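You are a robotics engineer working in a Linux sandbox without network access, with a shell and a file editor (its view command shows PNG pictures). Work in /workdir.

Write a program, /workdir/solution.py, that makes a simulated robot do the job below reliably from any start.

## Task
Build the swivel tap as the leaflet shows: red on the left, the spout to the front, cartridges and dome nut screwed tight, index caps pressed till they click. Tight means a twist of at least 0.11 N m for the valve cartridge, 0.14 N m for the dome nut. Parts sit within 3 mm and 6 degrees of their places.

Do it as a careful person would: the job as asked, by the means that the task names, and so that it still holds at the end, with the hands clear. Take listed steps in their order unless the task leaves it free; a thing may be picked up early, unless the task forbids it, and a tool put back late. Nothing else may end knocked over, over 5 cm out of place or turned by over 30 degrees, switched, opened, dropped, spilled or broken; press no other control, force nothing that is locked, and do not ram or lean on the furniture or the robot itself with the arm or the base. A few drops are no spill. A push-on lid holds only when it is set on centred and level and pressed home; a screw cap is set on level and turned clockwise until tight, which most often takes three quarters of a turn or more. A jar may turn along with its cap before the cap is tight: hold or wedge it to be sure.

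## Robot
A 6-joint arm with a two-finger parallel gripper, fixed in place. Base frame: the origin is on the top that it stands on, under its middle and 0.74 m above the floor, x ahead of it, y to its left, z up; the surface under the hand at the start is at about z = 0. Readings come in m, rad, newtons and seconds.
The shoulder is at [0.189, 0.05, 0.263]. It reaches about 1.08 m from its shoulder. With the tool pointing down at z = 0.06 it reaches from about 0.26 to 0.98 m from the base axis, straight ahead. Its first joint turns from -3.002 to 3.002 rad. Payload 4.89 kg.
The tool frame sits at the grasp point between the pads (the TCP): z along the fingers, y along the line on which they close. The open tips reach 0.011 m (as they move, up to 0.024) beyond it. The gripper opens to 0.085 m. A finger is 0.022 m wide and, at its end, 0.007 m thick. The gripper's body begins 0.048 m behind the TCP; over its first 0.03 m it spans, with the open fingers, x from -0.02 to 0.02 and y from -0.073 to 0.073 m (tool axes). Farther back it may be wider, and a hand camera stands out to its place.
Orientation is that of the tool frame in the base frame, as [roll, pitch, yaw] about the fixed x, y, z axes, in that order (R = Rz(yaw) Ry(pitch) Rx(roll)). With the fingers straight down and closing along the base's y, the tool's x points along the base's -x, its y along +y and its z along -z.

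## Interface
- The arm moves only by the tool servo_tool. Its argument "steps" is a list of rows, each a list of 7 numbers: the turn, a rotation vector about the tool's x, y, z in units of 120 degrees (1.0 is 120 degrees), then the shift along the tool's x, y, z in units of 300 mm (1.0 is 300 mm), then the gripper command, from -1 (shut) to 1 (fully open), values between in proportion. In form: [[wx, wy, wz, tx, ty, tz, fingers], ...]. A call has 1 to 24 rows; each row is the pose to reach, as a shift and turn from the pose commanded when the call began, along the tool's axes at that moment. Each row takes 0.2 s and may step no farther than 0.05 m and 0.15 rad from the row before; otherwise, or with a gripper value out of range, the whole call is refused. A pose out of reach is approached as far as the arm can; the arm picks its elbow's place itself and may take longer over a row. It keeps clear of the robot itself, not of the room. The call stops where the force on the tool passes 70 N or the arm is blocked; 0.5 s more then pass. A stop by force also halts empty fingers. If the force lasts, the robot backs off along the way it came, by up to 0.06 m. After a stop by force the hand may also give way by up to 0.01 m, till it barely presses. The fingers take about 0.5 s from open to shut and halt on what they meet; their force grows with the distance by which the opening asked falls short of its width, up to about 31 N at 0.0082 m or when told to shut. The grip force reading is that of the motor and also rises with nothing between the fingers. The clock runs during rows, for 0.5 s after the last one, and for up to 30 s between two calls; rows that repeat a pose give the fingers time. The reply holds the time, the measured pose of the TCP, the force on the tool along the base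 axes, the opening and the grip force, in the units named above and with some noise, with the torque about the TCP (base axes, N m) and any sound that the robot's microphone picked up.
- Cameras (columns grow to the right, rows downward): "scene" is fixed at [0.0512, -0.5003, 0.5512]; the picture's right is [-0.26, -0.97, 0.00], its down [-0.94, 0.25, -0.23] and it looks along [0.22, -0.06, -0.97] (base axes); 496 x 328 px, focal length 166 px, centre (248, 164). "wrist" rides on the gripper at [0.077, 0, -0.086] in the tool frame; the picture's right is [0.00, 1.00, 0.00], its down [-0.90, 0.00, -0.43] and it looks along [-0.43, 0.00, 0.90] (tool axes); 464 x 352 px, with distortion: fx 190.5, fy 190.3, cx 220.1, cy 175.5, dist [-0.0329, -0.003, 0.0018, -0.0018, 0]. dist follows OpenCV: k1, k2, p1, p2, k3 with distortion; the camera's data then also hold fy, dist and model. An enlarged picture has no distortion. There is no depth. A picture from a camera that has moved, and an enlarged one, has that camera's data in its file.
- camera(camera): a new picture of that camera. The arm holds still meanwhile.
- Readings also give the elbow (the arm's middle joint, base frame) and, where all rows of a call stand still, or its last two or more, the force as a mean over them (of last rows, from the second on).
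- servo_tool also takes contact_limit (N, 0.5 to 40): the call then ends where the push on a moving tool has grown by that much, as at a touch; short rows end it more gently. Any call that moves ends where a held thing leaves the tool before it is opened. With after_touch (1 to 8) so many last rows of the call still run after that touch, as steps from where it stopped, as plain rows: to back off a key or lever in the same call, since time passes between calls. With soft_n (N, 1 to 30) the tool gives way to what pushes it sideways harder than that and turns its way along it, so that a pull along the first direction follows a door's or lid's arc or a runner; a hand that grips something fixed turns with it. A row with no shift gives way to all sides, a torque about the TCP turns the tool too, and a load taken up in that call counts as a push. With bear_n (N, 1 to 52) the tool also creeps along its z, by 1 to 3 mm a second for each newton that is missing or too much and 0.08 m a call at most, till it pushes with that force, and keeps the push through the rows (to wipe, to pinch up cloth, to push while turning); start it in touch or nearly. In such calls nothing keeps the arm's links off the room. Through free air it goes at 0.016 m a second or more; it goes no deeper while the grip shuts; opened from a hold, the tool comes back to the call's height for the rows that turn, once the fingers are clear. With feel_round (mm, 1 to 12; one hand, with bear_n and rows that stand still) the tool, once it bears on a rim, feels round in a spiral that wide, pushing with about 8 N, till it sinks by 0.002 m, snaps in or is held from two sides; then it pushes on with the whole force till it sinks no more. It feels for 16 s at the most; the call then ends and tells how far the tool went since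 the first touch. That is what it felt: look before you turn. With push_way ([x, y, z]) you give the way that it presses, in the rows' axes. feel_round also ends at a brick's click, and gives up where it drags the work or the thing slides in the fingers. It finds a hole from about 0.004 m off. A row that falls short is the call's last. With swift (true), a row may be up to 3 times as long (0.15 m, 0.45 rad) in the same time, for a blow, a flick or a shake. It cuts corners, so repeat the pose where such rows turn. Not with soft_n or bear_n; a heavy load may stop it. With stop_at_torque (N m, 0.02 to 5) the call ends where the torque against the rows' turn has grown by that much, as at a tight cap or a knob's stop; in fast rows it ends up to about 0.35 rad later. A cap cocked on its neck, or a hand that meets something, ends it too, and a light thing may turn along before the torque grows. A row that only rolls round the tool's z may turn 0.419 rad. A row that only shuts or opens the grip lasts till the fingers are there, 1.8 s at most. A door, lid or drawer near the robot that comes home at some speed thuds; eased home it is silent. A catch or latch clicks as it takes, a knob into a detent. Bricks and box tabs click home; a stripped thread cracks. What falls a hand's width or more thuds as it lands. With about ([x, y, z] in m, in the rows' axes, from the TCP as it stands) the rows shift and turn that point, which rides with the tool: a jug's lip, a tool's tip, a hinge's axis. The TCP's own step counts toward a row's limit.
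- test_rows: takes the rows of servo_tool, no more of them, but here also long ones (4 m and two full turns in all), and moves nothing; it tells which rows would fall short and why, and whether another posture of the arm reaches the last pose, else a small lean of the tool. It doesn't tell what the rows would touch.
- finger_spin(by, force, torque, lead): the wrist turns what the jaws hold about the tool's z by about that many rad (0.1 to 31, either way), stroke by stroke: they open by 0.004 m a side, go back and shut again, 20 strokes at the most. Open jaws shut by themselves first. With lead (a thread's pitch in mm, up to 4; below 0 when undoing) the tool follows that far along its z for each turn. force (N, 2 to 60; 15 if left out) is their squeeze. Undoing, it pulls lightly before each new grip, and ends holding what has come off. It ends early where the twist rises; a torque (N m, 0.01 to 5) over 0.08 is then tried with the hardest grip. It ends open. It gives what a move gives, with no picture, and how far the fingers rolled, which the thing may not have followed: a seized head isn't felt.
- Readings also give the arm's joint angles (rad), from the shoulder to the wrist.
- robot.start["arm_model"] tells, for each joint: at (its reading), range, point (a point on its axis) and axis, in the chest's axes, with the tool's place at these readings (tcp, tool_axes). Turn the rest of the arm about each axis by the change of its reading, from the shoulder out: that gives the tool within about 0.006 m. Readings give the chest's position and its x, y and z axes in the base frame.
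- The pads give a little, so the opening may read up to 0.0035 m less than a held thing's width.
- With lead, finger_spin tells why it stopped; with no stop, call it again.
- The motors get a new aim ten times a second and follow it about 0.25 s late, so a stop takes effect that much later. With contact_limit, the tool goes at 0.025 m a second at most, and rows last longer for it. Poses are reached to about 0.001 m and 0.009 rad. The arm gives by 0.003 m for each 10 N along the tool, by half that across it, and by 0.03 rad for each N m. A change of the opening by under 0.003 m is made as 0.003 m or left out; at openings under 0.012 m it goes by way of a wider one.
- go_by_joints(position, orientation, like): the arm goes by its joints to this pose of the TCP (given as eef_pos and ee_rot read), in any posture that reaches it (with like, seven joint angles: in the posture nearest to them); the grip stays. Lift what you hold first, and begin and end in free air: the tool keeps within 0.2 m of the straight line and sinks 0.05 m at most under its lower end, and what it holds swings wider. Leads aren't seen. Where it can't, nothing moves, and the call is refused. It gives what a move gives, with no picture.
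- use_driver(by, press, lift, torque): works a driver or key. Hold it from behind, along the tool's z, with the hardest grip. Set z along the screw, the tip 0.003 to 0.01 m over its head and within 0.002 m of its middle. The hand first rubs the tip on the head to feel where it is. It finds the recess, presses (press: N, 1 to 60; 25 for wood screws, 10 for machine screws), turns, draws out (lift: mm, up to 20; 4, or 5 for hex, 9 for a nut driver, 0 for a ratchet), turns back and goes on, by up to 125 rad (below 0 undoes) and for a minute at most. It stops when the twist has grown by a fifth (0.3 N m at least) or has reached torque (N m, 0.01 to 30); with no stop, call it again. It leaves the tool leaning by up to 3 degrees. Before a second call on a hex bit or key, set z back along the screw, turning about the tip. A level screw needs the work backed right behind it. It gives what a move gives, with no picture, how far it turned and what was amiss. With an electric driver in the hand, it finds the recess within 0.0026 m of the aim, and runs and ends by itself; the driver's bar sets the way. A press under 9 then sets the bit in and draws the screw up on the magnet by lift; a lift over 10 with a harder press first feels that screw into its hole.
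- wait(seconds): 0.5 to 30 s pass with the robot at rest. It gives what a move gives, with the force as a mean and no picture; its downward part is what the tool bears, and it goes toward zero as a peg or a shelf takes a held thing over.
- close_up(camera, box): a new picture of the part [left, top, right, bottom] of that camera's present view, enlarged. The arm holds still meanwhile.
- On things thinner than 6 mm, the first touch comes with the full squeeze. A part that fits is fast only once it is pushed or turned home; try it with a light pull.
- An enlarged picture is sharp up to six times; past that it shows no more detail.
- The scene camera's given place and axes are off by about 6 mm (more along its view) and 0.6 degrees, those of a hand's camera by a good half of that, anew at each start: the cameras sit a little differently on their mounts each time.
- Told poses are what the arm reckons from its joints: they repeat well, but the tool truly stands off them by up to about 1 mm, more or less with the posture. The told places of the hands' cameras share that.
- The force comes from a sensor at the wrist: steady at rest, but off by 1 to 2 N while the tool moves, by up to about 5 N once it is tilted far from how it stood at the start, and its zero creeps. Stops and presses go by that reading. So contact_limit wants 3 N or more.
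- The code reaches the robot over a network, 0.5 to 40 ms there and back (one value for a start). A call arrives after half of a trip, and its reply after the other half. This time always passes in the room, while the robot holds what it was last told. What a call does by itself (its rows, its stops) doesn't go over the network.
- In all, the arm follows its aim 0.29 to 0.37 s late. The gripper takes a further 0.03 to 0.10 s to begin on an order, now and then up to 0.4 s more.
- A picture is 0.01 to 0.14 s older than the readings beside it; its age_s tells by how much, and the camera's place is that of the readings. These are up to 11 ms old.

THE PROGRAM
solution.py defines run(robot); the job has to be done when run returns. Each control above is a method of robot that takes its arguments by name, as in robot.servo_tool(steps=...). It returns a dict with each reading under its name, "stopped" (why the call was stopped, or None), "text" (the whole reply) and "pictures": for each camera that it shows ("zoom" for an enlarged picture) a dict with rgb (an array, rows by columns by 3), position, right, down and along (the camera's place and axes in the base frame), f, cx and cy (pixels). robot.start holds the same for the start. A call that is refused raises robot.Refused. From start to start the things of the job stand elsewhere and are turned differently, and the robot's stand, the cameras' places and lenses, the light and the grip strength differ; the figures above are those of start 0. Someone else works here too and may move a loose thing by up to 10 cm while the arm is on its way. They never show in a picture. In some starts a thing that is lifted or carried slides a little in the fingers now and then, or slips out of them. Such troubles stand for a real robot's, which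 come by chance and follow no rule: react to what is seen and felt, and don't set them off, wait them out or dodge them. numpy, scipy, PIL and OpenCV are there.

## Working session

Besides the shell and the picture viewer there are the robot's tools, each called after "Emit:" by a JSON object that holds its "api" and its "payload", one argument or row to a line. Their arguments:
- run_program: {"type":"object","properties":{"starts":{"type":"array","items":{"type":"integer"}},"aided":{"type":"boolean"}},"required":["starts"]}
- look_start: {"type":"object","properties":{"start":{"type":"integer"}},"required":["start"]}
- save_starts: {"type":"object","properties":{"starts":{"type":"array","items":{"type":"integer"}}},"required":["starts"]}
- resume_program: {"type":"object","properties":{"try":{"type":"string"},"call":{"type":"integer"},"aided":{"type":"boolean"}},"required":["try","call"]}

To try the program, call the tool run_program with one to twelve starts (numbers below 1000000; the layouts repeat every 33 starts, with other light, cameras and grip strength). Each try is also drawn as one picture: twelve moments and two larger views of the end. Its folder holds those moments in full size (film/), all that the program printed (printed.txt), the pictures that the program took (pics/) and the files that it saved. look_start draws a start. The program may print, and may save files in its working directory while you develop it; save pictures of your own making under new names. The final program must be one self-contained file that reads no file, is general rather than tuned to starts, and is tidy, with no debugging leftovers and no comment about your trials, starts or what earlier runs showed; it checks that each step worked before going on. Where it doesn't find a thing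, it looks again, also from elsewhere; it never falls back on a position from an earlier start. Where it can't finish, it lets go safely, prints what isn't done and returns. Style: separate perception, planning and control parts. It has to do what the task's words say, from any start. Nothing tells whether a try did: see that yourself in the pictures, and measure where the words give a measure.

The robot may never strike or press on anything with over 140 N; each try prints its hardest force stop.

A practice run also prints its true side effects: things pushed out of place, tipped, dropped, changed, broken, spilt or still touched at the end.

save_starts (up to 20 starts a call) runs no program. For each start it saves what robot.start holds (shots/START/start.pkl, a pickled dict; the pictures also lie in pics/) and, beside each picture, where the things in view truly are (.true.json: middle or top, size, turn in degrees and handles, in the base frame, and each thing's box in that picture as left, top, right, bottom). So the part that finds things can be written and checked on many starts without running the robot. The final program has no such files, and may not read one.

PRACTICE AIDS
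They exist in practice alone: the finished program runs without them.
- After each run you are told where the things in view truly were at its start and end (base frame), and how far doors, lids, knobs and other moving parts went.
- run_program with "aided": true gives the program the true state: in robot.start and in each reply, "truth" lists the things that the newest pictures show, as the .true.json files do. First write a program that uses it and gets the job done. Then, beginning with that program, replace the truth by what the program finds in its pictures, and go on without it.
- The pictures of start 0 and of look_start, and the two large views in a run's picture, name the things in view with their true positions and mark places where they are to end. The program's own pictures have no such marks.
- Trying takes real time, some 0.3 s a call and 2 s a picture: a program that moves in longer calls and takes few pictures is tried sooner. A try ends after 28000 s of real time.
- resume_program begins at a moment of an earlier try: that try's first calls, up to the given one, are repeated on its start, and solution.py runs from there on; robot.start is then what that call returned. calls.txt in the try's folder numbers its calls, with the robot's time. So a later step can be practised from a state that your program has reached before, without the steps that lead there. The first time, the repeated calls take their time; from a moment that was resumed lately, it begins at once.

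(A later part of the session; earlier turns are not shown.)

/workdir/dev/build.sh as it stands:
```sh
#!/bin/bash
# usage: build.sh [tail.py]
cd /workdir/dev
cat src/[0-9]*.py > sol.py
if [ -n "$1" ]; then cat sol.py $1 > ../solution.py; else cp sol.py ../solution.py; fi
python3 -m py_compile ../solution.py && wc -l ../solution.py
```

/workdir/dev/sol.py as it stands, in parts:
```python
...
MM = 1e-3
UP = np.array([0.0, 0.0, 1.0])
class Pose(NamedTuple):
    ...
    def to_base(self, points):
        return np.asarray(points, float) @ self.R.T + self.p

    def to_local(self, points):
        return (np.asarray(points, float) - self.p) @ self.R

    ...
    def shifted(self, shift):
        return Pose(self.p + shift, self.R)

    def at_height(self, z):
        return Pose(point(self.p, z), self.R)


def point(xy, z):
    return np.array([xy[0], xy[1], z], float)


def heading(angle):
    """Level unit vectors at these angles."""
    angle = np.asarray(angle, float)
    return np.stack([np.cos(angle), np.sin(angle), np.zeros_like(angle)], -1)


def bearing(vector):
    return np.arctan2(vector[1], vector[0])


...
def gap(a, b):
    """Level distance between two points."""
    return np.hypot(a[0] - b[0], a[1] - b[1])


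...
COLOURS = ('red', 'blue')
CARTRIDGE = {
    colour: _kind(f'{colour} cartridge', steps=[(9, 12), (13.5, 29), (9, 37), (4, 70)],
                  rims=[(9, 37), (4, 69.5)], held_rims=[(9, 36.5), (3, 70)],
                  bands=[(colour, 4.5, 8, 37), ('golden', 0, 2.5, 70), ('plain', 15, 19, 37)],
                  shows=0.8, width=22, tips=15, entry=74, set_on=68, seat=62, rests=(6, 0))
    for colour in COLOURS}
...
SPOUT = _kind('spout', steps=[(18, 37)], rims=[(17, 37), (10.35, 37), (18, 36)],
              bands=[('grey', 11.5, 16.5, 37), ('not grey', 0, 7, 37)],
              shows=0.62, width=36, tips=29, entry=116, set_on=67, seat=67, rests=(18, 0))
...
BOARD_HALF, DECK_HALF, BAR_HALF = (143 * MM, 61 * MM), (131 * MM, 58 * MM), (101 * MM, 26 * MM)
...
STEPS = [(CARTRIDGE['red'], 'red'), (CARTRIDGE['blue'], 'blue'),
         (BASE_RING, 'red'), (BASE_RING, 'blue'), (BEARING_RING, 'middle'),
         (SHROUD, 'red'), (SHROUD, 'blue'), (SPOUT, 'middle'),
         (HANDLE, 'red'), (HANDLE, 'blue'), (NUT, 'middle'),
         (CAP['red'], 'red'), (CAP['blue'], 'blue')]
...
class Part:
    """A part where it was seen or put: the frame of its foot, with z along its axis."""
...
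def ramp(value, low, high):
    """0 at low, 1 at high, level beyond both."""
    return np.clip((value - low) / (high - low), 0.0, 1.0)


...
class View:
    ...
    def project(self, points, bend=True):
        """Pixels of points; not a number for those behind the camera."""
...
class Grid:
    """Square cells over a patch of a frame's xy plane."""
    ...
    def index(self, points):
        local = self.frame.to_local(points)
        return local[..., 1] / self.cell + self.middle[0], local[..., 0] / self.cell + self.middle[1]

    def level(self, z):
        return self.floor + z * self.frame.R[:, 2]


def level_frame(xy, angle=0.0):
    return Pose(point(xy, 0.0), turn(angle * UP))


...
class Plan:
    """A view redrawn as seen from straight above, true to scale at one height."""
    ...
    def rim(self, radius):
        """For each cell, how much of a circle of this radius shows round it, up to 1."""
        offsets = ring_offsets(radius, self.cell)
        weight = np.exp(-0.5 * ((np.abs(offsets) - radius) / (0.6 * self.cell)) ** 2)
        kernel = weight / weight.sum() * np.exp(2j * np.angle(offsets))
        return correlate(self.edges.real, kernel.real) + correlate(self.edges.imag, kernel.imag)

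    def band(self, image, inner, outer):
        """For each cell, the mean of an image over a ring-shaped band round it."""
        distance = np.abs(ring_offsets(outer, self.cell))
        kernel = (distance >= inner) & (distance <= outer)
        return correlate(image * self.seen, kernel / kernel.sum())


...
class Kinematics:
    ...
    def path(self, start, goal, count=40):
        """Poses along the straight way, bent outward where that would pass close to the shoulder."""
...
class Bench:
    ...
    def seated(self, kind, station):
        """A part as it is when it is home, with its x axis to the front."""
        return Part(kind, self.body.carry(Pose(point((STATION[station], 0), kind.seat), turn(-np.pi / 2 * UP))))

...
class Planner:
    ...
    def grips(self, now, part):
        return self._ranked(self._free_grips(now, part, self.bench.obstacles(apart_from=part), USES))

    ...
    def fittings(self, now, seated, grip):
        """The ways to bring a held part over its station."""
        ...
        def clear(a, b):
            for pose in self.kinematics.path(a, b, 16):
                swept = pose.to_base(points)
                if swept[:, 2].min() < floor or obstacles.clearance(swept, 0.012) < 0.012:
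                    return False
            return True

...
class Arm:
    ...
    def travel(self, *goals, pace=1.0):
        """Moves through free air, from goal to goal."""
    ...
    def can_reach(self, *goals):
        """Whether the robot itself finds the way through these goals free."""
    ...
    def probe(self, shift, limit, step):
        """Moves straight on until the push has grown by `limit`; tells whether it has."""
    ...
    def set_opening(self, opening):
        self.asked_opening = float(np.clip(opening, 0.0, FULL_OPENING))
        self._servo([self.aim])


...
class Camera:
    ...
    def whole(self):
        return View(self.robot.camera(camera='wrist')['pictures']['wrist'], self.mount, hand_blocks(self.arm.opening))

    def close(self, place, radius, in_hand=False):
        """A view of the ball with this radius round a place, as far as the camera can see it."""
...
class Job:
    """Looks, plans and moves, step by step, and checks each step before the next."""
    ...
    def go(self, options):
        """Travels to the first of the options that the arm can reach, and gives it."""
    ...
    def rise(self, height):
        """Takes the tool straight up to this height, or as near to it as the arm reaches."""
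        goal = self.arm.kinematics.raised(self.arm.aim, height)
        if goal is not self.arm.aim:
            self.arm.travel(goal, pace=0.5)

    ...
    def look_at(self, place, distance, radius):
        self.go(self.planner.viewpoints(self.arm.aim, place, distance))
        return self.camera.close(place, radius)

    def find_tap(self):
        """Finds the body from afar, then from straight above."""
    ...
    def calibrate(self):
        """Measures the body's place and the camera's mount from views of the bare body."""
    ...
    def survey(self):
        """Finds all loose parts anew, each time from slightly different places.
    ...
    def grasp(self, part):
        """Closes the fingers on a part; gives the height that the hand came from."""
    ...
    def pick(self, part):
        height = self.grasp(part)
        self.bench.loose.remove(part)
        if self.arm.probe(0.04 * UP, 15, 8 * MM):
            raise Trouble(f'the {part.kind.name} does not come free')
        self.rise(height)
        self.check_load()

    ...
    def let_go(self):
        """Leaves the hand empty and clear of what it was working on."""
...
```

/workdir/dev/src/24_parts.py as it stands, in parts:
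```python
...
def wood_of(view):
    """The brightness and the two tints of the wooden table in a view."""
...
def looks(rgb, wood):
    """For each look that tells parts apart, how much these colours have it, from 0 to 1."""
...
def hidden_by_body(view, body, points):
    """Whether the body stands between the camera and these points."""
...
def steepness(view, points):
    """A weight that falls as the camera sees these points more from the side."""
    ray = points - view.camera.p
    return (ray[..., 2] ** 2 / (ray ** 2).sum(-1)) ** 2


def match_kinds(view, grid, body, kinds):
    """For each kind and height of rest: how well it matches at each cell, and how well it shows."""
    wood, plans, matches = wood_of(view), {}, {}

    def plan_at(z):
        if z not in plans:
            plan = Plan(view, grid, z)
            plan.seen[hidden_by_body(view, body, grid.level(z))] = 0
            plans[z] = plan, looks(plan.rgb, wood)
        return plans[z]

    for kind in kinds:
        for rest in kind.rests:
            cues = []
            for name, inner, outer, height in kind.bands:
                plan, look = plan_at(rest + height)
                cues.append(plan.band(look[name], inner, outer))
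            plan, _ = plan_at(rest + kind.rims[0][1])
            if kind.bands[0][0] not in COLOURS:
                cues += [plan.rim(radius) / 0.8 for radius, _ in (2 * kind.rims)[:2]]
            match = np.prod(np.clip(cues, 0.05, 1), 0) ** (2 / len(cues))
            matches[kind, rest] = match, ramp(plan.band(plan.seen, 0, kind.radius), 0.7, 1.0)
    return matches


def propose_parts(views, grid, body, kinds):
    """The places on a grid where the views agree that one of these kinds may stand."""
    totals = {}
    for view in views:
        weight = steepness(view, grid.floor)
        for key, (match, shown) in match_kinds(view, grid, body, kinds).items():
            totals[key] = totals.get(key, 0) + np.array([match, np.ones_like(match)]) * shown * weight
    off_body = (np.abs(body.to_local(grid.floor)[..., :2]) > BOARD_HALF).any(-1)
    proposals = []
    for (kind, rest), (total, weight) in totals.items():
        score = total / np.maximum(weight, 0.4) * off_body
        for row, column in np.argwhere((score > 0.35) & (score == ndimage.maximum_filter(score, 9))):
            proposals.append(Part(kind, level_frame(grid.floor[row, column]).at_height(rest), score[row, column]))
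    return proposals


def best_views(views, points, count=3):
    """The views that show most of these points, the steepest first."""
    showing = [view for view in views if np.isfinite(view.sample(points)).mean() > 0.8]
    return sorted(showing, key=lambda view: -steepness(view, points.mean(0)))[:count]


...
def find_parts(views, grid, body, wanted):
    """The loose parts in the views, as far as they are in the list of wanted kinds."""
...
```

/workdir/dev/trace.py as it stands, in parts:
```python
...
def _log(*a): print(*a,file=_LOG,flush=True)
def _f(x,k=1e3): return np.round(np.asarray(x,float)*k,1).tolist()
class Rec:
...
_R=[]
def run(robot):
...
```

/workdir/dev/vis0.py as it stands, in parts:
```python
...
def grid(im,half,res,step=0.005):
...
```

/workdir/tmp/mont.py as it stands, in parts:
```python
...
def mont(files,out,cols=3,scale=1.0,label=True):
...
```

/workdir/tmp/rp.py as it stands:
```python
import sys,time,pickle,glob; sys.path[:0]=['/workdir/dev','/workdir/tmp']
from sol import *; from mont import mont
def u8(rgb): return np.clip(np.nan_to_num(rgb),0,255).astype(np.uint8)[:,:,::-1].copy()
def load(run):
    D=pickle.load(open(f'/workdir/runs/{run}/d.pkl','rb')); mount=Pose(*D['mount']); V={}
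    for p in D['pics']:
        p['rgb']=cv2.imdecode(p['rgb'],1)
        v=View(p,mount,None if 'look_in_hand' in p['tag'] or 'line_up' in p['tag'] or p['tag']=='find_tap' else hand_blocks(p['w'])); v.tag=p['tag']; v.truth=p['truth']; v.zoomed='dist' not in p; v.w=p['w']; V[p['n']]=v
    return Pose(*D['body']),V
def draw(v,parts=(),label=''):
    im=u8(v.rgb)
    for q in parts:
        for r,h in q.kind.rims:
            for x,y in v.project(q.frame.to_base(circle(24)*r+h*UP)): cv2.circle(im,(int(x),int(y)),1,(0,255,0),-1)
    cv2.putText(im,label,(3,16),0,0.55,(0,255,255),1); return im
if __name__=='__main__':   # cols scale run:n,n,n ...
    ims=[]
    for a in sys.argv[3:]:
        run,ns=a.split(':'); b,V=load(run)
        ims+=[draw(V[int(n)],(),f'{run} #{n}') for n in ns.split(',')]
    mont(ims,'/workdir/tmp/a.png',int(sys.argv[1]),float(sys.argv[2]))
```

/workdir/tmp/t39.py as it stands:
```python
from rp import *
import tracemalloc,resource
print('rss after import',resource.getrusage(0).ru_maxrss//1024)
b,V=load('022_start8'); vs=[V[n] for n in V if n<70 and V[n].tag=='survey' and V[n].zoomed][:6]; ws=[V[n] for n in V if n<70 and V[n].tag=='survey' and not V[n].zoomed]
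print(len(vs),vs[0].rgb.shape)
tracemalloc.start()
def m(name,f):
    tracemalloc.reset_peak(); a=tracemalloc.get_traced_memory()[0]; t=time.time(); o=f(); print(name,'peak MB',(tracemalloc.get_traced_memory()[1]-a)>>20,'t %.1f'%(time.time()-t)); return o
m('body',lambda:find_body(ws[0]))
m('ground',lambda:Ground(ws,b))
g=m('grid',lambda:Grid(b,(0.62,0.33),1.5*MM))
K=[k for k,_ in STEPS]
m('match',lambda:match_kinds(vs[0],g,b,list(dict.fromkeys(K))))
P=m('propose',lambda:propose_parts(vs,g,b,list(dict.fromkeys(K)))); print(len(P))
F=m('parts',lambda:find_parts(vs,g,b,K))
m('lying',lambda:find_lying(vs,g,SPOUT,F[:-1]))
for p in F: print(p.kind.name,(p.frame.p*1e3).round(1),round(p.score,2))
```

```bash
cd /workdir/dev/src; python3 - <<'E'
p='24_parts.py'; s=open(p).read()
old=s[s.index("def match_kinds("):s.index("def best_views(")]
new='''def match_kinds(view, grid, body, kinds):
    """For each kind and height of rest: how well it matches at each cell, and how well it shows."""
    wood = wood_of(view)

    @lru_cache(maxsize=2)
    def plan_at(z):
        plan = Plan(view, grid, z)
        plan.seen[hidden_by_body(view, body, grid.level(z))] = 0
        return plan, looks(plan.rgb, wood)

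    for kind, rest in sorted(((kind, rest) for kind in kinds for rest in kind.rests),
                             key=lambda pair: pair[0].height + pair[1]):
        cues = []
        for name, inner, outer, height in kind.bands:
            plan, look = plan_at(rest + height)
            cues.append(plan.band(look[name], inner, outer))
        plan, _ = plan_at(rest + kind.rims[0][1])
        if kind.bands[0][0] not in COLOURS:
            cues += [plan.rim(radius) / 0.8 for radius, _ in (2 * kind.rims)[:2]]
        match = np.prod(np.clip(cues, 0.05, 1), 0) ** (2 / len(cues))
        yield kind, rest, match, ramp(plan.band(plan.seen, 0, kind.radius), 0.7, 1.0)


def propose_parts(views, grid, body, kinds):
    """The places on a grid where the views agree that one of these kinds may stand."""
    totals = {}
    for view in views:
        weight = steepness(view, grid.floor).astype(np.float32)
        for kind, rest, match, shown in match_kinds(view, grid, body, kinds):
            totals[kind, rest] = totals.get((kind, rest), 0) + np.array([match, np.ones_like(match)]) * shown * weight
    off_body = (np.abs(body.to_local(grid.floor)[..., :2]) > BOARD_HALF).any(-1)
    proposals = []
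    for (kind, rest), (total, weight) in totals.items():
        score = total / np.maximum(weight, 0.4) * off_body
        for row, column in np.argwhere((score > 0.35) & (score == ndimage.maximum_filter(score, 9))):
            proposals.append(Part(kind, level_frame(grid.floor[row, column]).at_height(rest), score[row, column]))
    return proposals


'''
open(p,'w').write(s.replace(old,new))
E
cd ..; ./build.sh trace.py; cd ../tmp; python3 t39.py | head -8; python3 - <<'E'
import sys; sys.path.insert(0,'/workdir/tmp')
from rp import *
import cProfile,pstats
b,V=load('022_start8'); vs=[V[n] for n in V if n<70 and V[n].tag=='survey' and V[n].zoomed][:6]
g=Grid(b,(0.62,0.33),1.5*MM); K=[k for k,_ in STEPS if k is not SPOUT]
cProfile.run('find_parts(vs,g,b,K)','/tmp/pr'); pstats.Stats('/tmp/pr').sort_stats('cumtime').print_stats(14)
E
```

```text
2008 ../solution.py
rss after import 91
6 (354, 464, 3)
body peak MB 46 t 0.3
ground peak MB 10 t 0.1
grid peak MB 36 t 0.0
match peak MB 0 t 0.0
propose peak MB 139 t 18.9
68
Fri Jan  1 20:08:50 2027    /tmp/pr

         1013383 function calls (1010956 primitive calls) in 17.633 seconds

   Ordered by: cumulative time
   List reduced from 328 to 14 due to restriction <14>

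   ncalls  tottime  percall  cumtime  percall filename:lineno(function)
        1    0.000    0.000   17.633   17.633 {built-in method builtins.exec}
        1    0.000    0.000   17.633   17.633 <string>:1(<module>)
        1    0.000    0.000   17.633   17.633 /workdir/dev/sol.py:826(find_parts)
        1    0.066    0.066   15.711   15.711 /workdir/dev/sol.py:709(propose_parts)
       72    0.044    0.001   15.445    0.215 /workdir/dev/sol.py:686(match_kinds)
       60    0.068    0.001   10.510    0.175 /workdir/dev/sol.py:690(plan_at)
       60    0.310    0.005    4.812    0.080 /workdir/dev/sol.py:427(__init__)
      348    0.005    0.000    4.655    0.013 /workdir/dev/sol.py:420(correlate)
      348    4.600    0.013    4.600    0.013 {filter2D}
    20124    4.306    0.000    4.306    0.000 {method 'reduce' of 'numpy.ufunc' objects}
       60    2.164    0.036    3.261    0.054 /workdir/dev/sol.py:669(hidden_by_body)
      228    0.054    0.000    3.113    0.014 /workdir/dev/sol.py:445(band)
     1082    0.005    0.000    2.548    0.002 {method 'sum' of 'numpy.ndarray' objects}
```

```bash
cd /workdir/dev; cat > inject.py <<'E'


# ---- practice only: lets go of a carried part after a set path length ----
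class Inject:
    def __init__(s,r): s._r=r; s.start=r.start; s.Refused=r.Refused; s.left=None; s.where=None; s.width=0.04
    def __getattr__(s,n): return getattr(s._r,n)
    def servo_tool(s,steps,**k):
        if s.left is None or steps[0][6]>-0.99: return s._r.servo_tool(steps=steps,**k)
        P=np.array([[0,0,0]]+[r[3:6] for r in steps])*0.3; c=np.cumsum(np.linalg.norm(np.diff(P,axis=0),axis=1))
        if c[-1]<s.left: s.left-=c[-1]; return s._r.servo_tool(steps=steps,**k)
        i=int(np.argmax(c>=s.left)); s.left=None
        g=min(1.0,2*(s.width+0.012)/0.085-1)
        rows=[list(r) for r in steps[:i+3]]
        for r in rows[i:]: r[6]=g
        rep=s._r.servo_tool(steps=rows); s.where=rep['eef_pos']
        rep=s._r.servo_tool(steps=[[0,0,0,0,0,0,-1]]*3); rep=dict(rep); rep['stopped']='stopped: the held thing left the tool (injected)'
        return rep
E
cat > exp_drop.py <<'E'

def run(robot):
    inj=Inject(robot); robot=Rec(inj); _R[:]=[robot]; job=Job(robot); rng=np.random.default_rng(int(abs(robot.start['eef_pos'][0])*1e5))
    out=open('drops.txt','w')
    NAME={'base ring':'base ring','bearing ring':'bearing ring','shroud':'shroud','handle':'handle','dome nut':'nut','spout':'spout'}
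    try:
        job.find_tap(); job.calibrate(); job.survey(); B=job.bench
        for it in range(30):
            if not B.loose: break
            part=B.loose[rng.integers(len(B.loose))]; kind=part.kind
            st=[s for k,s in STEPS if k is kind]; st=st[rng.integers(len(st))]
            g=job.planner.grips(job.arm.aim,part)
            if not g or g[0].grip.use!='fit': continue
            L=rng.uniform(0.09,0.28); inj.left=L; inj.width=kind.width; inj.where=None; p0=part.frame.p.copy()
            try:
                job.pick(part); seated=B.seated(kind,st); job.go(job.planner.fittings(job.arm.aim,seated,job.load.grip))
                inj.left=1e-9; job.arm.probe(-0.005*UP,6,2*MM)
            except Trouble as e: pass
            inj.left=None; job.load=None
            if part in B.loose: B.loose.remove(part)
            if inj.where is None: job.let_go(); continue
            job.arm.set_opening(0.085); job.rise(0.2); w=np.array(inj.where)
            v=job.look_at(point(w,0.02),0.3,0.12)
            key=NAME.get(kind.name,kind.name.split()[-1]); job.camera.whole()
            known=[q.frame.p for q in B.loose]
            c=[u for u in robot.truth if key in u['name'] and (kind is SPOUT or all(gap(u['centre'],q)>0.008 for q in known))]
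            u=min(c,key=lambda u:gap(u['centre'],w)) if c else None
            print(kind.name,'#%d'%(robot.n-1),'L',int(L*1e3),'rel',np.round(B.body.to_local(w)*1e3).astype(int).tolist(),'->',u and (np.round(B.body.to_local(u['centre'])*1e3).astype(int).tolist(),u['tilt']),file=out,flush=True)
            if u and abs(u['tilt'])<2 and abs(u['centre'][2]-kind.height/2)<0.003 and kind is not SPOUT: B.loose.append(Part(kind,level_frame(u['centre'])))
    except Exception: _log(_tb.format_exc()); print(_tb.format_exc()[-600:])
    finally:
        b=job.bench.body
        _pk.dump(dict(pics=robot.pics,body=None if b is None else tuple(b),mount=tuple(job.camera.mount)),open('d.pkl','wb'))
E
cat trace.py inject.py exp_drop.py > tail.py; ./build.sh tail.py
```

```text
2058 ../solution.py
```

Emit:
{"api": "run_program", "payload": {
  "starts": [2,7,9,12,16],
  "aided": true
}}

```text
start 2: the program ran to its end; ended at 632 s after 516 calls; force stops 0; side effects: mx nut on the floor; picture: runs/024_start2/film.png
truly, at the start (base frame, m): base ring middle [0.804, -0.089, 0.005], turned -31.0 degrees; valve shroud middle [0.473, -0.027, 0.015], turned -41.0 degrees; fluted handle middle [0.54, -0.24, 0.012], turned 10.0 degrees; base ring middle [0.564, 0.08, 0.005], turned -180.0 degrees; valve shroud middle [0.6, -0.019, 0.015], turned -146.0 degrees; fluted handle middle [0.322, -0.029, 0.012], turned -15.0 degrees; bearing ring middle [0.349, -0.177, 0.004], turned -84.0 degrees; swivel spout middle [0.944, -0.021, 0.047], turned 5.0 degrees; valve cartridge middle [0.862, 0.062, 0.041], turned -16.0 degrees; index cap middle [0.658, 0.022, 0.006], turned -6.0 degrees; valve cartridge middle [0.809, 0.077, 0.041], turned -16.0 degrees;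 index cap middle [0.695, -0.057, 0.006], turned -73.0 degrees; dome nut middle [0.885, -0.19, 0.01], turned -145.0 degrees
truly, at the end (base frame, m):

start 7: the program ran to its end; ended at 515 s after 373 calls; force stops 0; side effects: none; picture: runs/024_start7/film.png
truly, at the start (base frame, m): base ring middle [0.608, -0.051, 0.005], turned -52.0 degrees; valve shroud middle [0.482, -0.374, 0.015], turned -101.0 degrees; fluted handle middle [0.682, 0.031, 0.012], turned 69.0 degrees; base ring middle [0.728, -0.298, 0.005], turned -115.0 degrees; valve shroud middle [0.45, 0.04, 0.015], turned -27.0 degrees; fluted handle middle [0.915, -0.234, 0.012], turned -62.0 degrees; bearing ring middle [0.824, -0.028, 0.005], turned 88.0 degrees; swivel spout middle [0.196, -0.265, 0.048], turned -164.0 degrees; valve cartridge middle [0.293, -0.331, 0.041], turned 175.0 degrees; index cap middle [0.569, -0.301, 0.006], turned -117.0 degrees; valve cartridge middle [0.348, -0.335, 0.041], turned 175.0 degrees; index cap middle [0.602, -0.252, 0.006], turned -141.0 degrees; dome nut middle [0.388, -0.149, 0.01], turned -111.0 degrees
truly, at the end (base frame, m): base ring middle [0.63, -0.018, 0.005], turned 16.0 degrees; valve shroud middle [0.594, -0.368, 0.015], turned 44.0 degrees; fluted handle middle [0.663, 0.005, 0.018], turned 54.0 degrees; base ring middle [0.721, -0.29, 0.005], turned -112.0 degrees; valve shroud middle [0.462, 0.005, 0.015], turned 157.0 degrees; fluted handle middle [0.913, -0.227, 0.012], turned -62.0 degrees; bearing ring middle [0.83, -0.025, 0.005], turned 86.0 degrees; swivel spout middle [0.267, -0.243, 0.035], turned -164.0 degrees; valve cartridge middle [0.488, -0.3, 0.01], turned -14.0 degrees;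 index cap middle [0.582, -0.412, 0.009], turned -85.0 degrees; valve cartridge middle [0.326, -0.239, 0.01], turned -111.0 degrees; index cap middle [0.618, -0.206, 0.045], turned 88.0 degrees; dome nut middle [0.151, -0.265, 0.017], turned 141.0 degrees; leaflet middle [0.467, -0.522, 0.133], turned -178.0 degrees

start 9: the program ran to its end; ended at 593 s after 435 calls; force stops 0; side effects: mx cap blue on the floor; picture: runs/024_start9/film.png
truly, at the start (base frame, m): base ring middle [0.379, 0.052, 0.005], turned -89.0 degrees; valve shroud middle [0.719, -0.254, 0.015], turned 105.0 degrees; fluted handle middle [0.909, -0.139, 0.012], turned 105.0 degrees; base ring middle [0.721, 0.05, 0.005], turned 51.0 degrees; valve shroud middle [0.608, -0.165, 0.015], turned -65.0 degrees; fluted handle middle [0.565, -0.272, 0.012], turned 170.0 degrees; bearing ring middle [0.646, -0.262, 0.005], turned 33.0 degrees; swivel spout middle [0.23, -0.192, 0.048], turned -157.0 degrees; valve cartridge middle [0.334, -0.244, 0.041], turned -177.0 degrees; index cap middle [0.514, -0.185, 0.006], turned 56.0 degrees; valve cartridge middle [0.389, -0.242, 0.041], turned -177.0 degrees; index cap middle [0.496, -0.234, 0.006], turned 152.0 degrees; dome nut middle [0.38, -0.048, 0.01], turned 166.0 degrees; leaflet middle [0.614, -0.431, 0.133], turned -178.0 degrees; peg stand middle [0.314, -0.245, 0.027], turned -177.0 degrees
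truly, at the end (base frame, m):

start 12: the program ran to its end; ended at 433 s after 319 calls; force stops 0; side effects: none; picture: runs/024_start12/film.png
truly, at the start (base frame, m): base ring middle [0.417, -0.117, 0.005], turned -117.0 degrees; valve shroud middle [0.596, -0.031, 0.015], turned -20.0 degrees; fluted handle middle [0.777, -0.375, 0.012], turned 135.0 degrees; base ring middle [0.844, -0.172, 0.005], turned -105.0 degrees; valve shroud middle [0.515, -0.427, 0.015], turned -125.0 degrees; fluted handle middle [0.369, -0.237, 0.012], turned -90.0 degrees; bearing ring middle [0.719, -0.224, 0.005], turned -164.0 degrees; swivel spout middle [0.157, -0.369, 0.048], turned -155.0 degrees; valve cartridge middle [0.263, -0.418, 0.041], turned -175.0 degrees; index cap middle [0.549, -0.345, 0.006], turned -99.0 degrees; valve cartridge middle [0.318, -0.413, 0.041], turned -175.0 degrees; index cap middle [0.395, -0.322, 0.006], turned 163.0 degrees; dome nut middle [0.281, -0.256, 0.01], turned 137.0 degrees; leaflet middle [0.55, -0.596, 0.133], turned -180.0 degrees; peg stand middle [0.243, -0.42, 0.027], turned -175.0 degrees
truly, at the end (base frame, m):

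start 16: the program ran to its end; ended at 639 s after 495 calls; force stops 0; side effects: mx shroud1 on the floor; picture: runs/024_start16/film.png
truly, at the start (base frame, m): base ring middle [0.401, -0.175, 0.005], turned -47.0 degrees; valve shroud middle [0.695, -0.121, 0.015], turned -149.0 degrees; fluted handle middle [0.884, -0.347, 0.012], turned 158.0 degrees; base ring middle [0.73, -0.374, 0.005], turned -55.0 degrees; valve shroud middle [0.533, -0.398, 0.015], turned -99.0 degrees; fluted handle middle [0.6, -0.111, 0.012], turned 11.0 degrees; bearing ring middle [0.796, -0.124, 0.005], turned 56.0 degrees; swivel spout middle [0.199, -0.253, 0.048], turned 166.0 degrees; valve cartridge middle [0.251, -0.358, 0.041], turned 146.0 degrees; index cap middle [0.649, -0.35, 0.006], turned 66.0 degrees; valve cartridge middle [0.296, -0.389, 0.041], turned 146.0 degrees; index cap middle [0.482, -0.343, 0.006], turned 106.0 degrees; dome nut middle [0.433, -0.3, 0.01], turned -162.0 degrees
truly, at the end (base frame, m):
```

```bash
cd /workdir; cat runs/024_*/drops.txt | sed 's/red \|blue //; s/ #[0-9]*//; s/, /,/g' | sort -k1,2 | awk '{printf "%s | ", $0; if (NR%2==0) print ""}'
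```

```text
base ring L 102 rel [183,-88,132] -> None | base ring L 111 rel [107,-11,160] -> ([46,38,60],90) | 
base ring L 119 rel [-89,32,160] -> None | base ring L 151 rel [-47,-50,150] -> None | 
base ring L 179 rel [-88,-20,149] -> None | base ring L 210 rel [73,3,172] -> ([46,38,60],90) | 
base ring L 236 rel [65,8,172] -> ([-24,97,5],0) | base ring L 244 rel [-76,0,175] -> ([-62,165,5],180) | 
base ring L 275 rel [-76,-1,170] -> ([-77,-3,72],22) | base ring L 95 rel [95,-34,156] -> None | 
bearing ring L 110 rel [-194,-18,141] -> ([-289,-30,19],90) | bearing ring L 127 rel [-92,-50,141] -> ([-143,-192,5],0) | 
bearing ring L 167 rel [-38,-18,164] -> ([-157,-84,5],0) | bearing ring L 211 rel [0,0,176] -> None | 
bearing ring L 248 rel [-1,0,177] -> None | bearing ring L 252 rel [-13,-18,170] -> None | 
bearing ring L 264 rel [-14,-2,173] -> ([-307,-29,4],0) | bearing ring L 93 rel [-160,-100,135] -> None | 
cap L 106 rel [-45,50,155] -> None | cap L 134 rel [81,31,166] -> ([99,138,6],0) | 
cap L 138 rel [-74,11,173] -> ([-119,70,6],0) | cap L 149 rel [83,8,173] -> None | 
cap L 170 rel [-50,31,166] -> ([35,201,6],180) | cap L 182 rel [64,13,170] -> None | 
cap L 199 rel [77,0,173] -> ([66,-94,6],0) | cap L 214 rel [76,0,173] -> ([0,-77,6],0) | 
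cap L 240 rel [76,0,174] -> None | cap L 251 rel [-76,-1,179] -> None | 
cap L 253 rel [76,0,173] -> None | cap L 258 rel [-77,0,178] -> ([19,244,9],89) | 
cartridge L 100 rel [149,129,143] -> ([252,187,53],0) | cartridge L 170 rel [108,102,154] -> None | 
cartridge L 181 rel [102,32,179] -> ([195,75,10],99) | cartridge L 184 rel [96,27,180] -> None | 
cartridge L 192 rel [141,48,170] -> ([175,85,10],99) | cartridge L 213 rel [117,62,159] -> ([228,39,10],99) | 
cartridge L 230 rel [78,65,163] -> ([118,107,10],99) | cartridge L 239 rel [84,11,186] -> ([226,74,10],99) | 
cartridge L 247 rel [64,72,161] -> None | cartridge L 268 rel [81,5,189] -> None | 
dome nut L 130 rel [73,-7,159] -> ([182,-27,10],0) | dome nut L 140 rel [85,41,148] -> ([256,71,17],90) | 
dome nut L 180 rel [12,-1,175] -> None | dome nut L 183 rel [81,-17,162] -> ([207,-53,10],0) | 
dome nut L 204 rel [14,-1,175] -> ([450,96,17],90) | dome nut L 230 rel [0,0,179] -> None | 
dome nut L 253 rel [12,2,176] -> ([187,12,41],90) | dome nut L 90 rel [123,-31,143] -> ([210,-52,10],0) | 
handle L 102 rel [-80,-120,142] -> ([-81,-200,12],0) | handle L 103 rel [-150,119,132] -> None | 
handle L 127 rel [138,11,142] -> None | handle L 127 rel [47,-23,165] -> ([-37,-90,12],0) | 
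handle L 131 rel [76,-63,147] -> ([73,-112,12],0) | handle L 133 rel [-154,23,158] -> ([-270,56,12],0) | 
handle L 139 rel [53,116,143] -> None | handle L 154 rel [-13,-70,172] -> ([-20,-105,12],0) | 
handle L 168 rel [-71,-6,173] -> ([-30,-206,12],0) | handle L 169 rel [24,-67,158] -> ([-62,-173,18],16) | 
handle L 173 rel [58,-33,168] -> ([5,-136,12],0) | handle L 179 rel [-145,36,140] -> None | 
handle L 191 rel [76,0,178] -> ([75,-126,12],0) | handle L 238 rel [-76,0,173] -> None | 
handle L 256 rel [-76,0,178] -> ([-334,119,12],0) | shroud L 109 rel [-5,92,152] -> ([58,170,15],0) | 
shroud L 125 rel [-85,20,174] -> ([-212,128,21],90) | shroud L 150 rel [-53,35,162] -> None | 
shroud L 170 rel [-75,0,186] -> ([2228,-1235,-719],90) | shroud L 194 rel [20,52,167] -> None | 
shroud L 209 rel [-21,-53,169] -> ([139,-173,15],180) | shroud L 217 rel [76,-1,186] -> None | 
shroud L 247 rel [77,0,187] -> None | shroud L 254 rel [77,-1,186] -> None | 
shroud L 256 rel [76,6,184] -> None | spout L 153 rel [194,78,162] -> ([334,74,35],16) | 
spout L 159 rel [207,47,161] -> ([281,16,15],90) | spout L 204 rel [147,81,170] -> None | 
spout L 253 rel [77,40,185] -> None | spout L 261 rel [75,38,184] -> None | 
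```

```bash
cd /workdir; cat runs/024_start7/drops.txt | cut -c1-100; cd tmp; python3 rp.py 5 0.58 024_start7:$(grep None ../runs/024_start7/drops.txt | grep -o '#[0-9]*' | tr -d '#' | head -5 | paste -sd,) 024_start16:$(grep None ../runs/024_start16/drops.txt | grep -o '#[0-9]*' | tr -d '#' | head -10 | paste -sd,); grep None ../runs/024_start16/drops.txt | head -10
```

```text
red cap #73 L 258 rel [-77, 0, 178] -> ([19, 244, 9], 89)
handle #91 L 102 rel [-80, -120, 142] -> ([-81, -200, 12], 0)
red cartridge #116 L 230 rel [78, 65, 163] -> ([118, 107, 10], 99)
shroud #141 L 209 rel [-21, -53, 169] -> ([139, -173, 15], 180)
dome nut #162 L 204 rel [14, -1, 175] -> ([450, 96, 17], 90)
spout #189 L 153 rel [194, 78, 162] -> ([334, 74, 35], 16)
base ring #207 L 151 rel [-47, -50, 150] -> None
bearing ring #231 L 93 rel [-160, -100, 135] -> None
blue cartridge #253 L 268 rel [81, 5, 189] -> None
blue cap #291 L 182 rel [64, 13, 170] -> None
shroud #317 L 254 rel [77, -1, 186] -> None
base ring #337 L 119 rel [-89, 32, 160] -> None
handle #359 L 169 rel [24, -67, 158] -> ([-62, -173, 18], 16)
bearing ring #476 L 252 rel [-13, -18, 170] -> None
```

View /workdir/tmp/a.png

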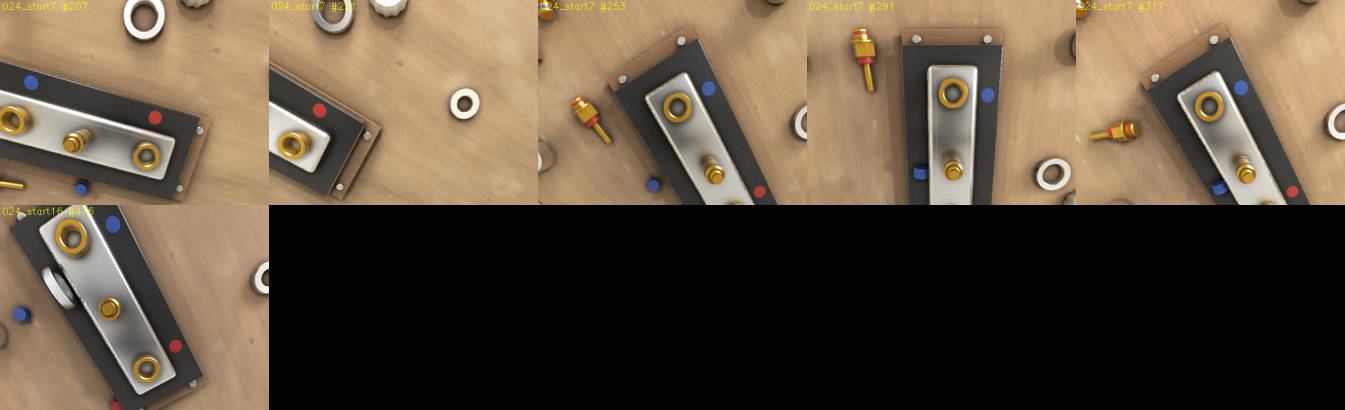

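```bash
cd /workdir; python3 - <<'E'
import glob,re
for f in sorted(glob.glob('runs/02[0-3]_*/log.txt')):
    L=open(f).read().split('\n')
    for i,l in enumerate(L):
        if l.startswith('      #') and 'left the tool' in l and 'row 1:' not in l:
            pk=next(m for m in (re.search(r'look_closely.*-> <(.*?) \[(.*?)\]',x) for x in L[i::-1]) if m)
            at=re.search(r'\[(.*?)\]',l)[1]
            j=next(k for k in range(i,len(L)) if L[k].startswith('        <')); res=[]
            while L[j].startswith('        <'):
                if L[j].startswith('        <'+pk[1]): res.append(re.search(r'\[(.*?)\]',L[j])[1])
                j+=1
            print(f[5:16],pk[1],'from',pk[2],'| at',at,'| found',res)
E
grep -h ',180\|, 180)\|, 90)\|, 89)' runs/024_*/drops.txt | wc -l; grep -H ', 180)\|, 90)\|, 89)\|, 99)' runs/024_*/drops.txt | sed 's/runs.//; s/.drops.txt//; s/ L [0-9]* rel \[[^]]*\]//'
```

```text
020_start19 base ring from 812.5, -297.1, 0.0 | at 811.8, -297.6, 50.0 | found ['813.0, -296.9, 0.0', '583.1, 27.2, 0.0']
020_start3/ spout from 873.6, -106.9, 3.5 | at 876.6, -114.4, 77.0 | found ['874.9, -105.3, 2.7']
021_start10 shroud from 94.0, -525.1, 0.0 | at 94.4, -524.5, 63.9 | found ['16.5, -352.0, 0.0', '96.6, -526.3, 0.0']
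021_start7/ bearing ring from 824.8, -28.2, 0.0 | at 821.9, -30.2, 169.9 | found ['820.7, -42.9, 0.0']
021_start8/ handle from 234.8, -135.4, 0.0 | at 234.8, -135.7, 110.2 | found ['219.9, -132.0, 0.0']
021_start8/ blue cap from 475.2, 93.0, 0.0 | at 474.9, 92.8, 103.5 | found ['475.7, 92.5, 0.0']
021_start8/ blue cap from 524.7, 92.7, 0.0 | at 475.1, 92.7, 45.6 | found ['488.8, 74.2, 0.0']
022_start10 base ring from 194.3, -801.0, -0.0 | at 194.2, -801.5, 116.1 | found ['191.6, -804.1, 0.0']
022_start8/ shroud from 449.9, 88.9, 0.0 | at 454.2, 55.4, 172.9 | found ['338.2, -3.1, 0.0', '390.2, 35.0, 0.0']
022_start8/ shroud from 338.7, -3.5, 0.0 | at 425.4, 68.2, 130.9 | found ['420.4, 64.9, 0.0']
023_start49 shroud from 695.1, -121.2, 0.0 | at 695.2, -121.0, 63.6 | found ['687.3, -121.3, 0.0']
13
024_start12:blue cartridge #66 -> ([195, 75, 10], 99)
024_start12:dome nut #84 -> ([187, 12, 41], 90)
024_start16:shroud #92 -> ([2228, -1235, -719], 90)
024_start16:dome nut #113 -> ([256, 71, 17], 90)
024_start16:red cartridge #187 -> ([228, 39, 10], 99)
024_start16:blue cartridge #232 -> ([175, 85, 10], 99)
024_start16:base ring #260 -> ([46, 38, 60], 90)
024_start16:base ring #292 -> ([46, 38, 60], 90)
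024_start16:spout #362 -> ([281, 16, 15], 90)
024_start2:blue cartridge #89 -> ([226, 74, 10], 99)
024_start2:shroud #238 -> ([-212, 128, 21], 90)
024_start2:base ring #282 -> ([-62, 165, 5], 180)
024_start2:bearing ring #344 -> ([-289, -30, 19], 90)
024_start2:red cap #370 -> ([35, 201, 6], 180)
024_start7:red cap #73 -> ([19, 244, 9], 89)
024_start7:red cartridge #116 -> ([118, 107, 10], 99)
024_start7:shroud #141 -> ([139, -173, 15], 180)
024_start7:dome nut #162 -> ([450, 96, 17], 90)
```

```bash
cd /workdir/tmp; cat > t40.py <<'E'
from rp import *
ims=[]
for run,n,p in (('024_start7',141,(139,-173,15)),('024_start2',282,(-62,165,5)),('024_start2',370,(35,201,6)),('024_start16',113,(256,71,17)),('024_start2',238,(-212,128,21)),('024_start7',73,(19,244,9)),('024_start7',116,(118,107,10)),('024_start2',344,(-289,-30,19))):
    b,V=load(run); p=b.to_base(np.array(p)*MM); c=[]
    for k,v in V.items():
        if k<n: continue
        px=v.project(p)
        if np.isfinite(px).all() and 20<px[0]<v.rgb.shape[1]-20 and 20<px[1]<v.rgb.shape[0]-20 and v.clear[int(px[1]),int(px[0])]:
            c.append((v.focal[0]/np.linalg.norm(p-v.camera.p),k))
    c.sort(reverse=True); a,k=c[0]; v=V[k]; px=v.project(p); h=int(0.05*a)
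    im=cv2.copyMakeBorder(u8(v.rgb),400,400,400,400,0)[int(px[1])+400-h:int(px[1])+400+h,int(px[0])+400-h:int(px[0])+400+h]
    im=cv2.resize(im,(300,300),interpolation=cv2.INTER_CUBIC); cv2.putText(im,f'{run[4:]} #{k}',(3,16),0,0.5,(0,255,255),1); ims.append(im)
mont(ims,'a.png',4,1.0)
E
python3 t40.py
```

```text
(no output)
```

View /workdir/tmp/a.png

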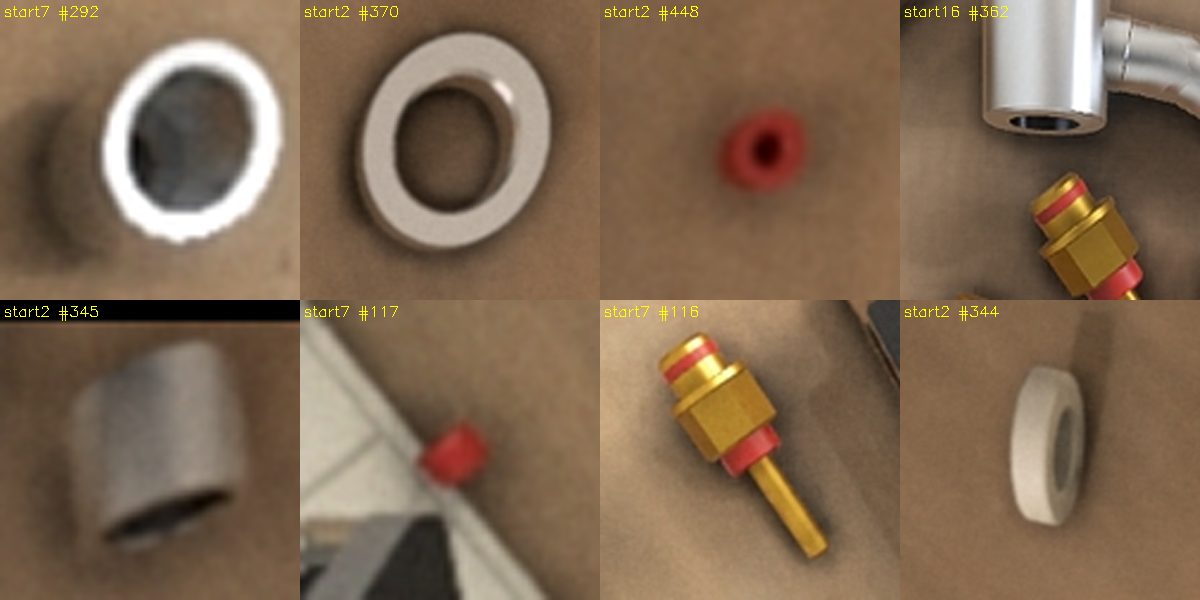

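```bash
cd /workdir/tmp; python3 - <<'E'
from rp import *
b,V=load('024_start7')
for n in (231,232): print(n,[(u['name'],u['tilt']) for u in V[n].truth or []])
print(V[232].truth[:1])
E
cd ../dev; cat > exp_drop.py <<'E'

def run(robot):
    robot=Rec(robot); _R[:]=[robot]; job=Job(robot); rng=np.random.default_rng(int(abs(robot.start['eef_pos'][0])*1e5))
    out=open('drops.txt','w')
    try:
        job.find_tap(); job.calibrate(); job.survey(); B=job.bench; print('stand',B.stand and (_f(B.stand.p),bearing(B.stand.R[:,0])),file=out)
        for kind in (CARTRIDGE['red'],CARTRIDGE['blue'],SPOUT):
            part=next(p for p in B.loose if p.kind is kind)
            try:
                job.grasp(part); h=rng.uniform(0.04 if kind is SPOUT else 0.02,0.13)
                job.arm.probe(0.04*UP if h>0.04 else h*UP,15,8*MM)
                job.arm.travel(job.arm.aim.shifted(max(h-0.04,0)*UP+heading(rng.uniform(0,7))*rng.uniform(0.001,0.01)))
            except Trouble as e: print(e,file=out); h=0
            job.load=None; job.arm.set_opening(0.085); job.rise(0.2); B.loose.remove(part)
            print(kind.name,'h',int(h*1e3),'from',_f(part.frame.p),file=out,flush=True)
        job.survey(); T={}
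        for p in robot.pics[-14:]:
            for u in p['truth'] or []:
                if 'cartridge' in u['name'] or 'spout' in u['name']: T[tuple(np.round(u['centre'],2))]=u
        robot.tag.append('stereo')
        for u in T.values():
            print(u['name'],u['centre'],u['yaw'],u['tilt'],'#',robot.n,file=out,flush=True); c=np.array(u['centre']); r=0.11 if 'spout' in u['name'] else 0.06
            job.look_at(c,0.26,r)
            for s in (-1,1):
                pose=job.arm.aim.shifted(job.arm.aim.R[:,1]*0.07*(s if s<0 else 2))
                if job.arm.can_reach(pose): job.arm.travel(pose); job.camera.close(c,r)
    except Exception: _log(_tb.format_exc()); print(_tb.format_exc()[-600:])
    finally:
        b=job.bench.body
        _pk.dump(dict(pics=robot.pics,body=None if b is None else tuple(b),mount=tuple(job.camera.mount)),open('d.pkl','wb'))
E
cat trace.py exp_drop.py > tail.py; ./build.sh tail.py
```

```text
231 []
232 []
[]
2038 ../solution.py
```

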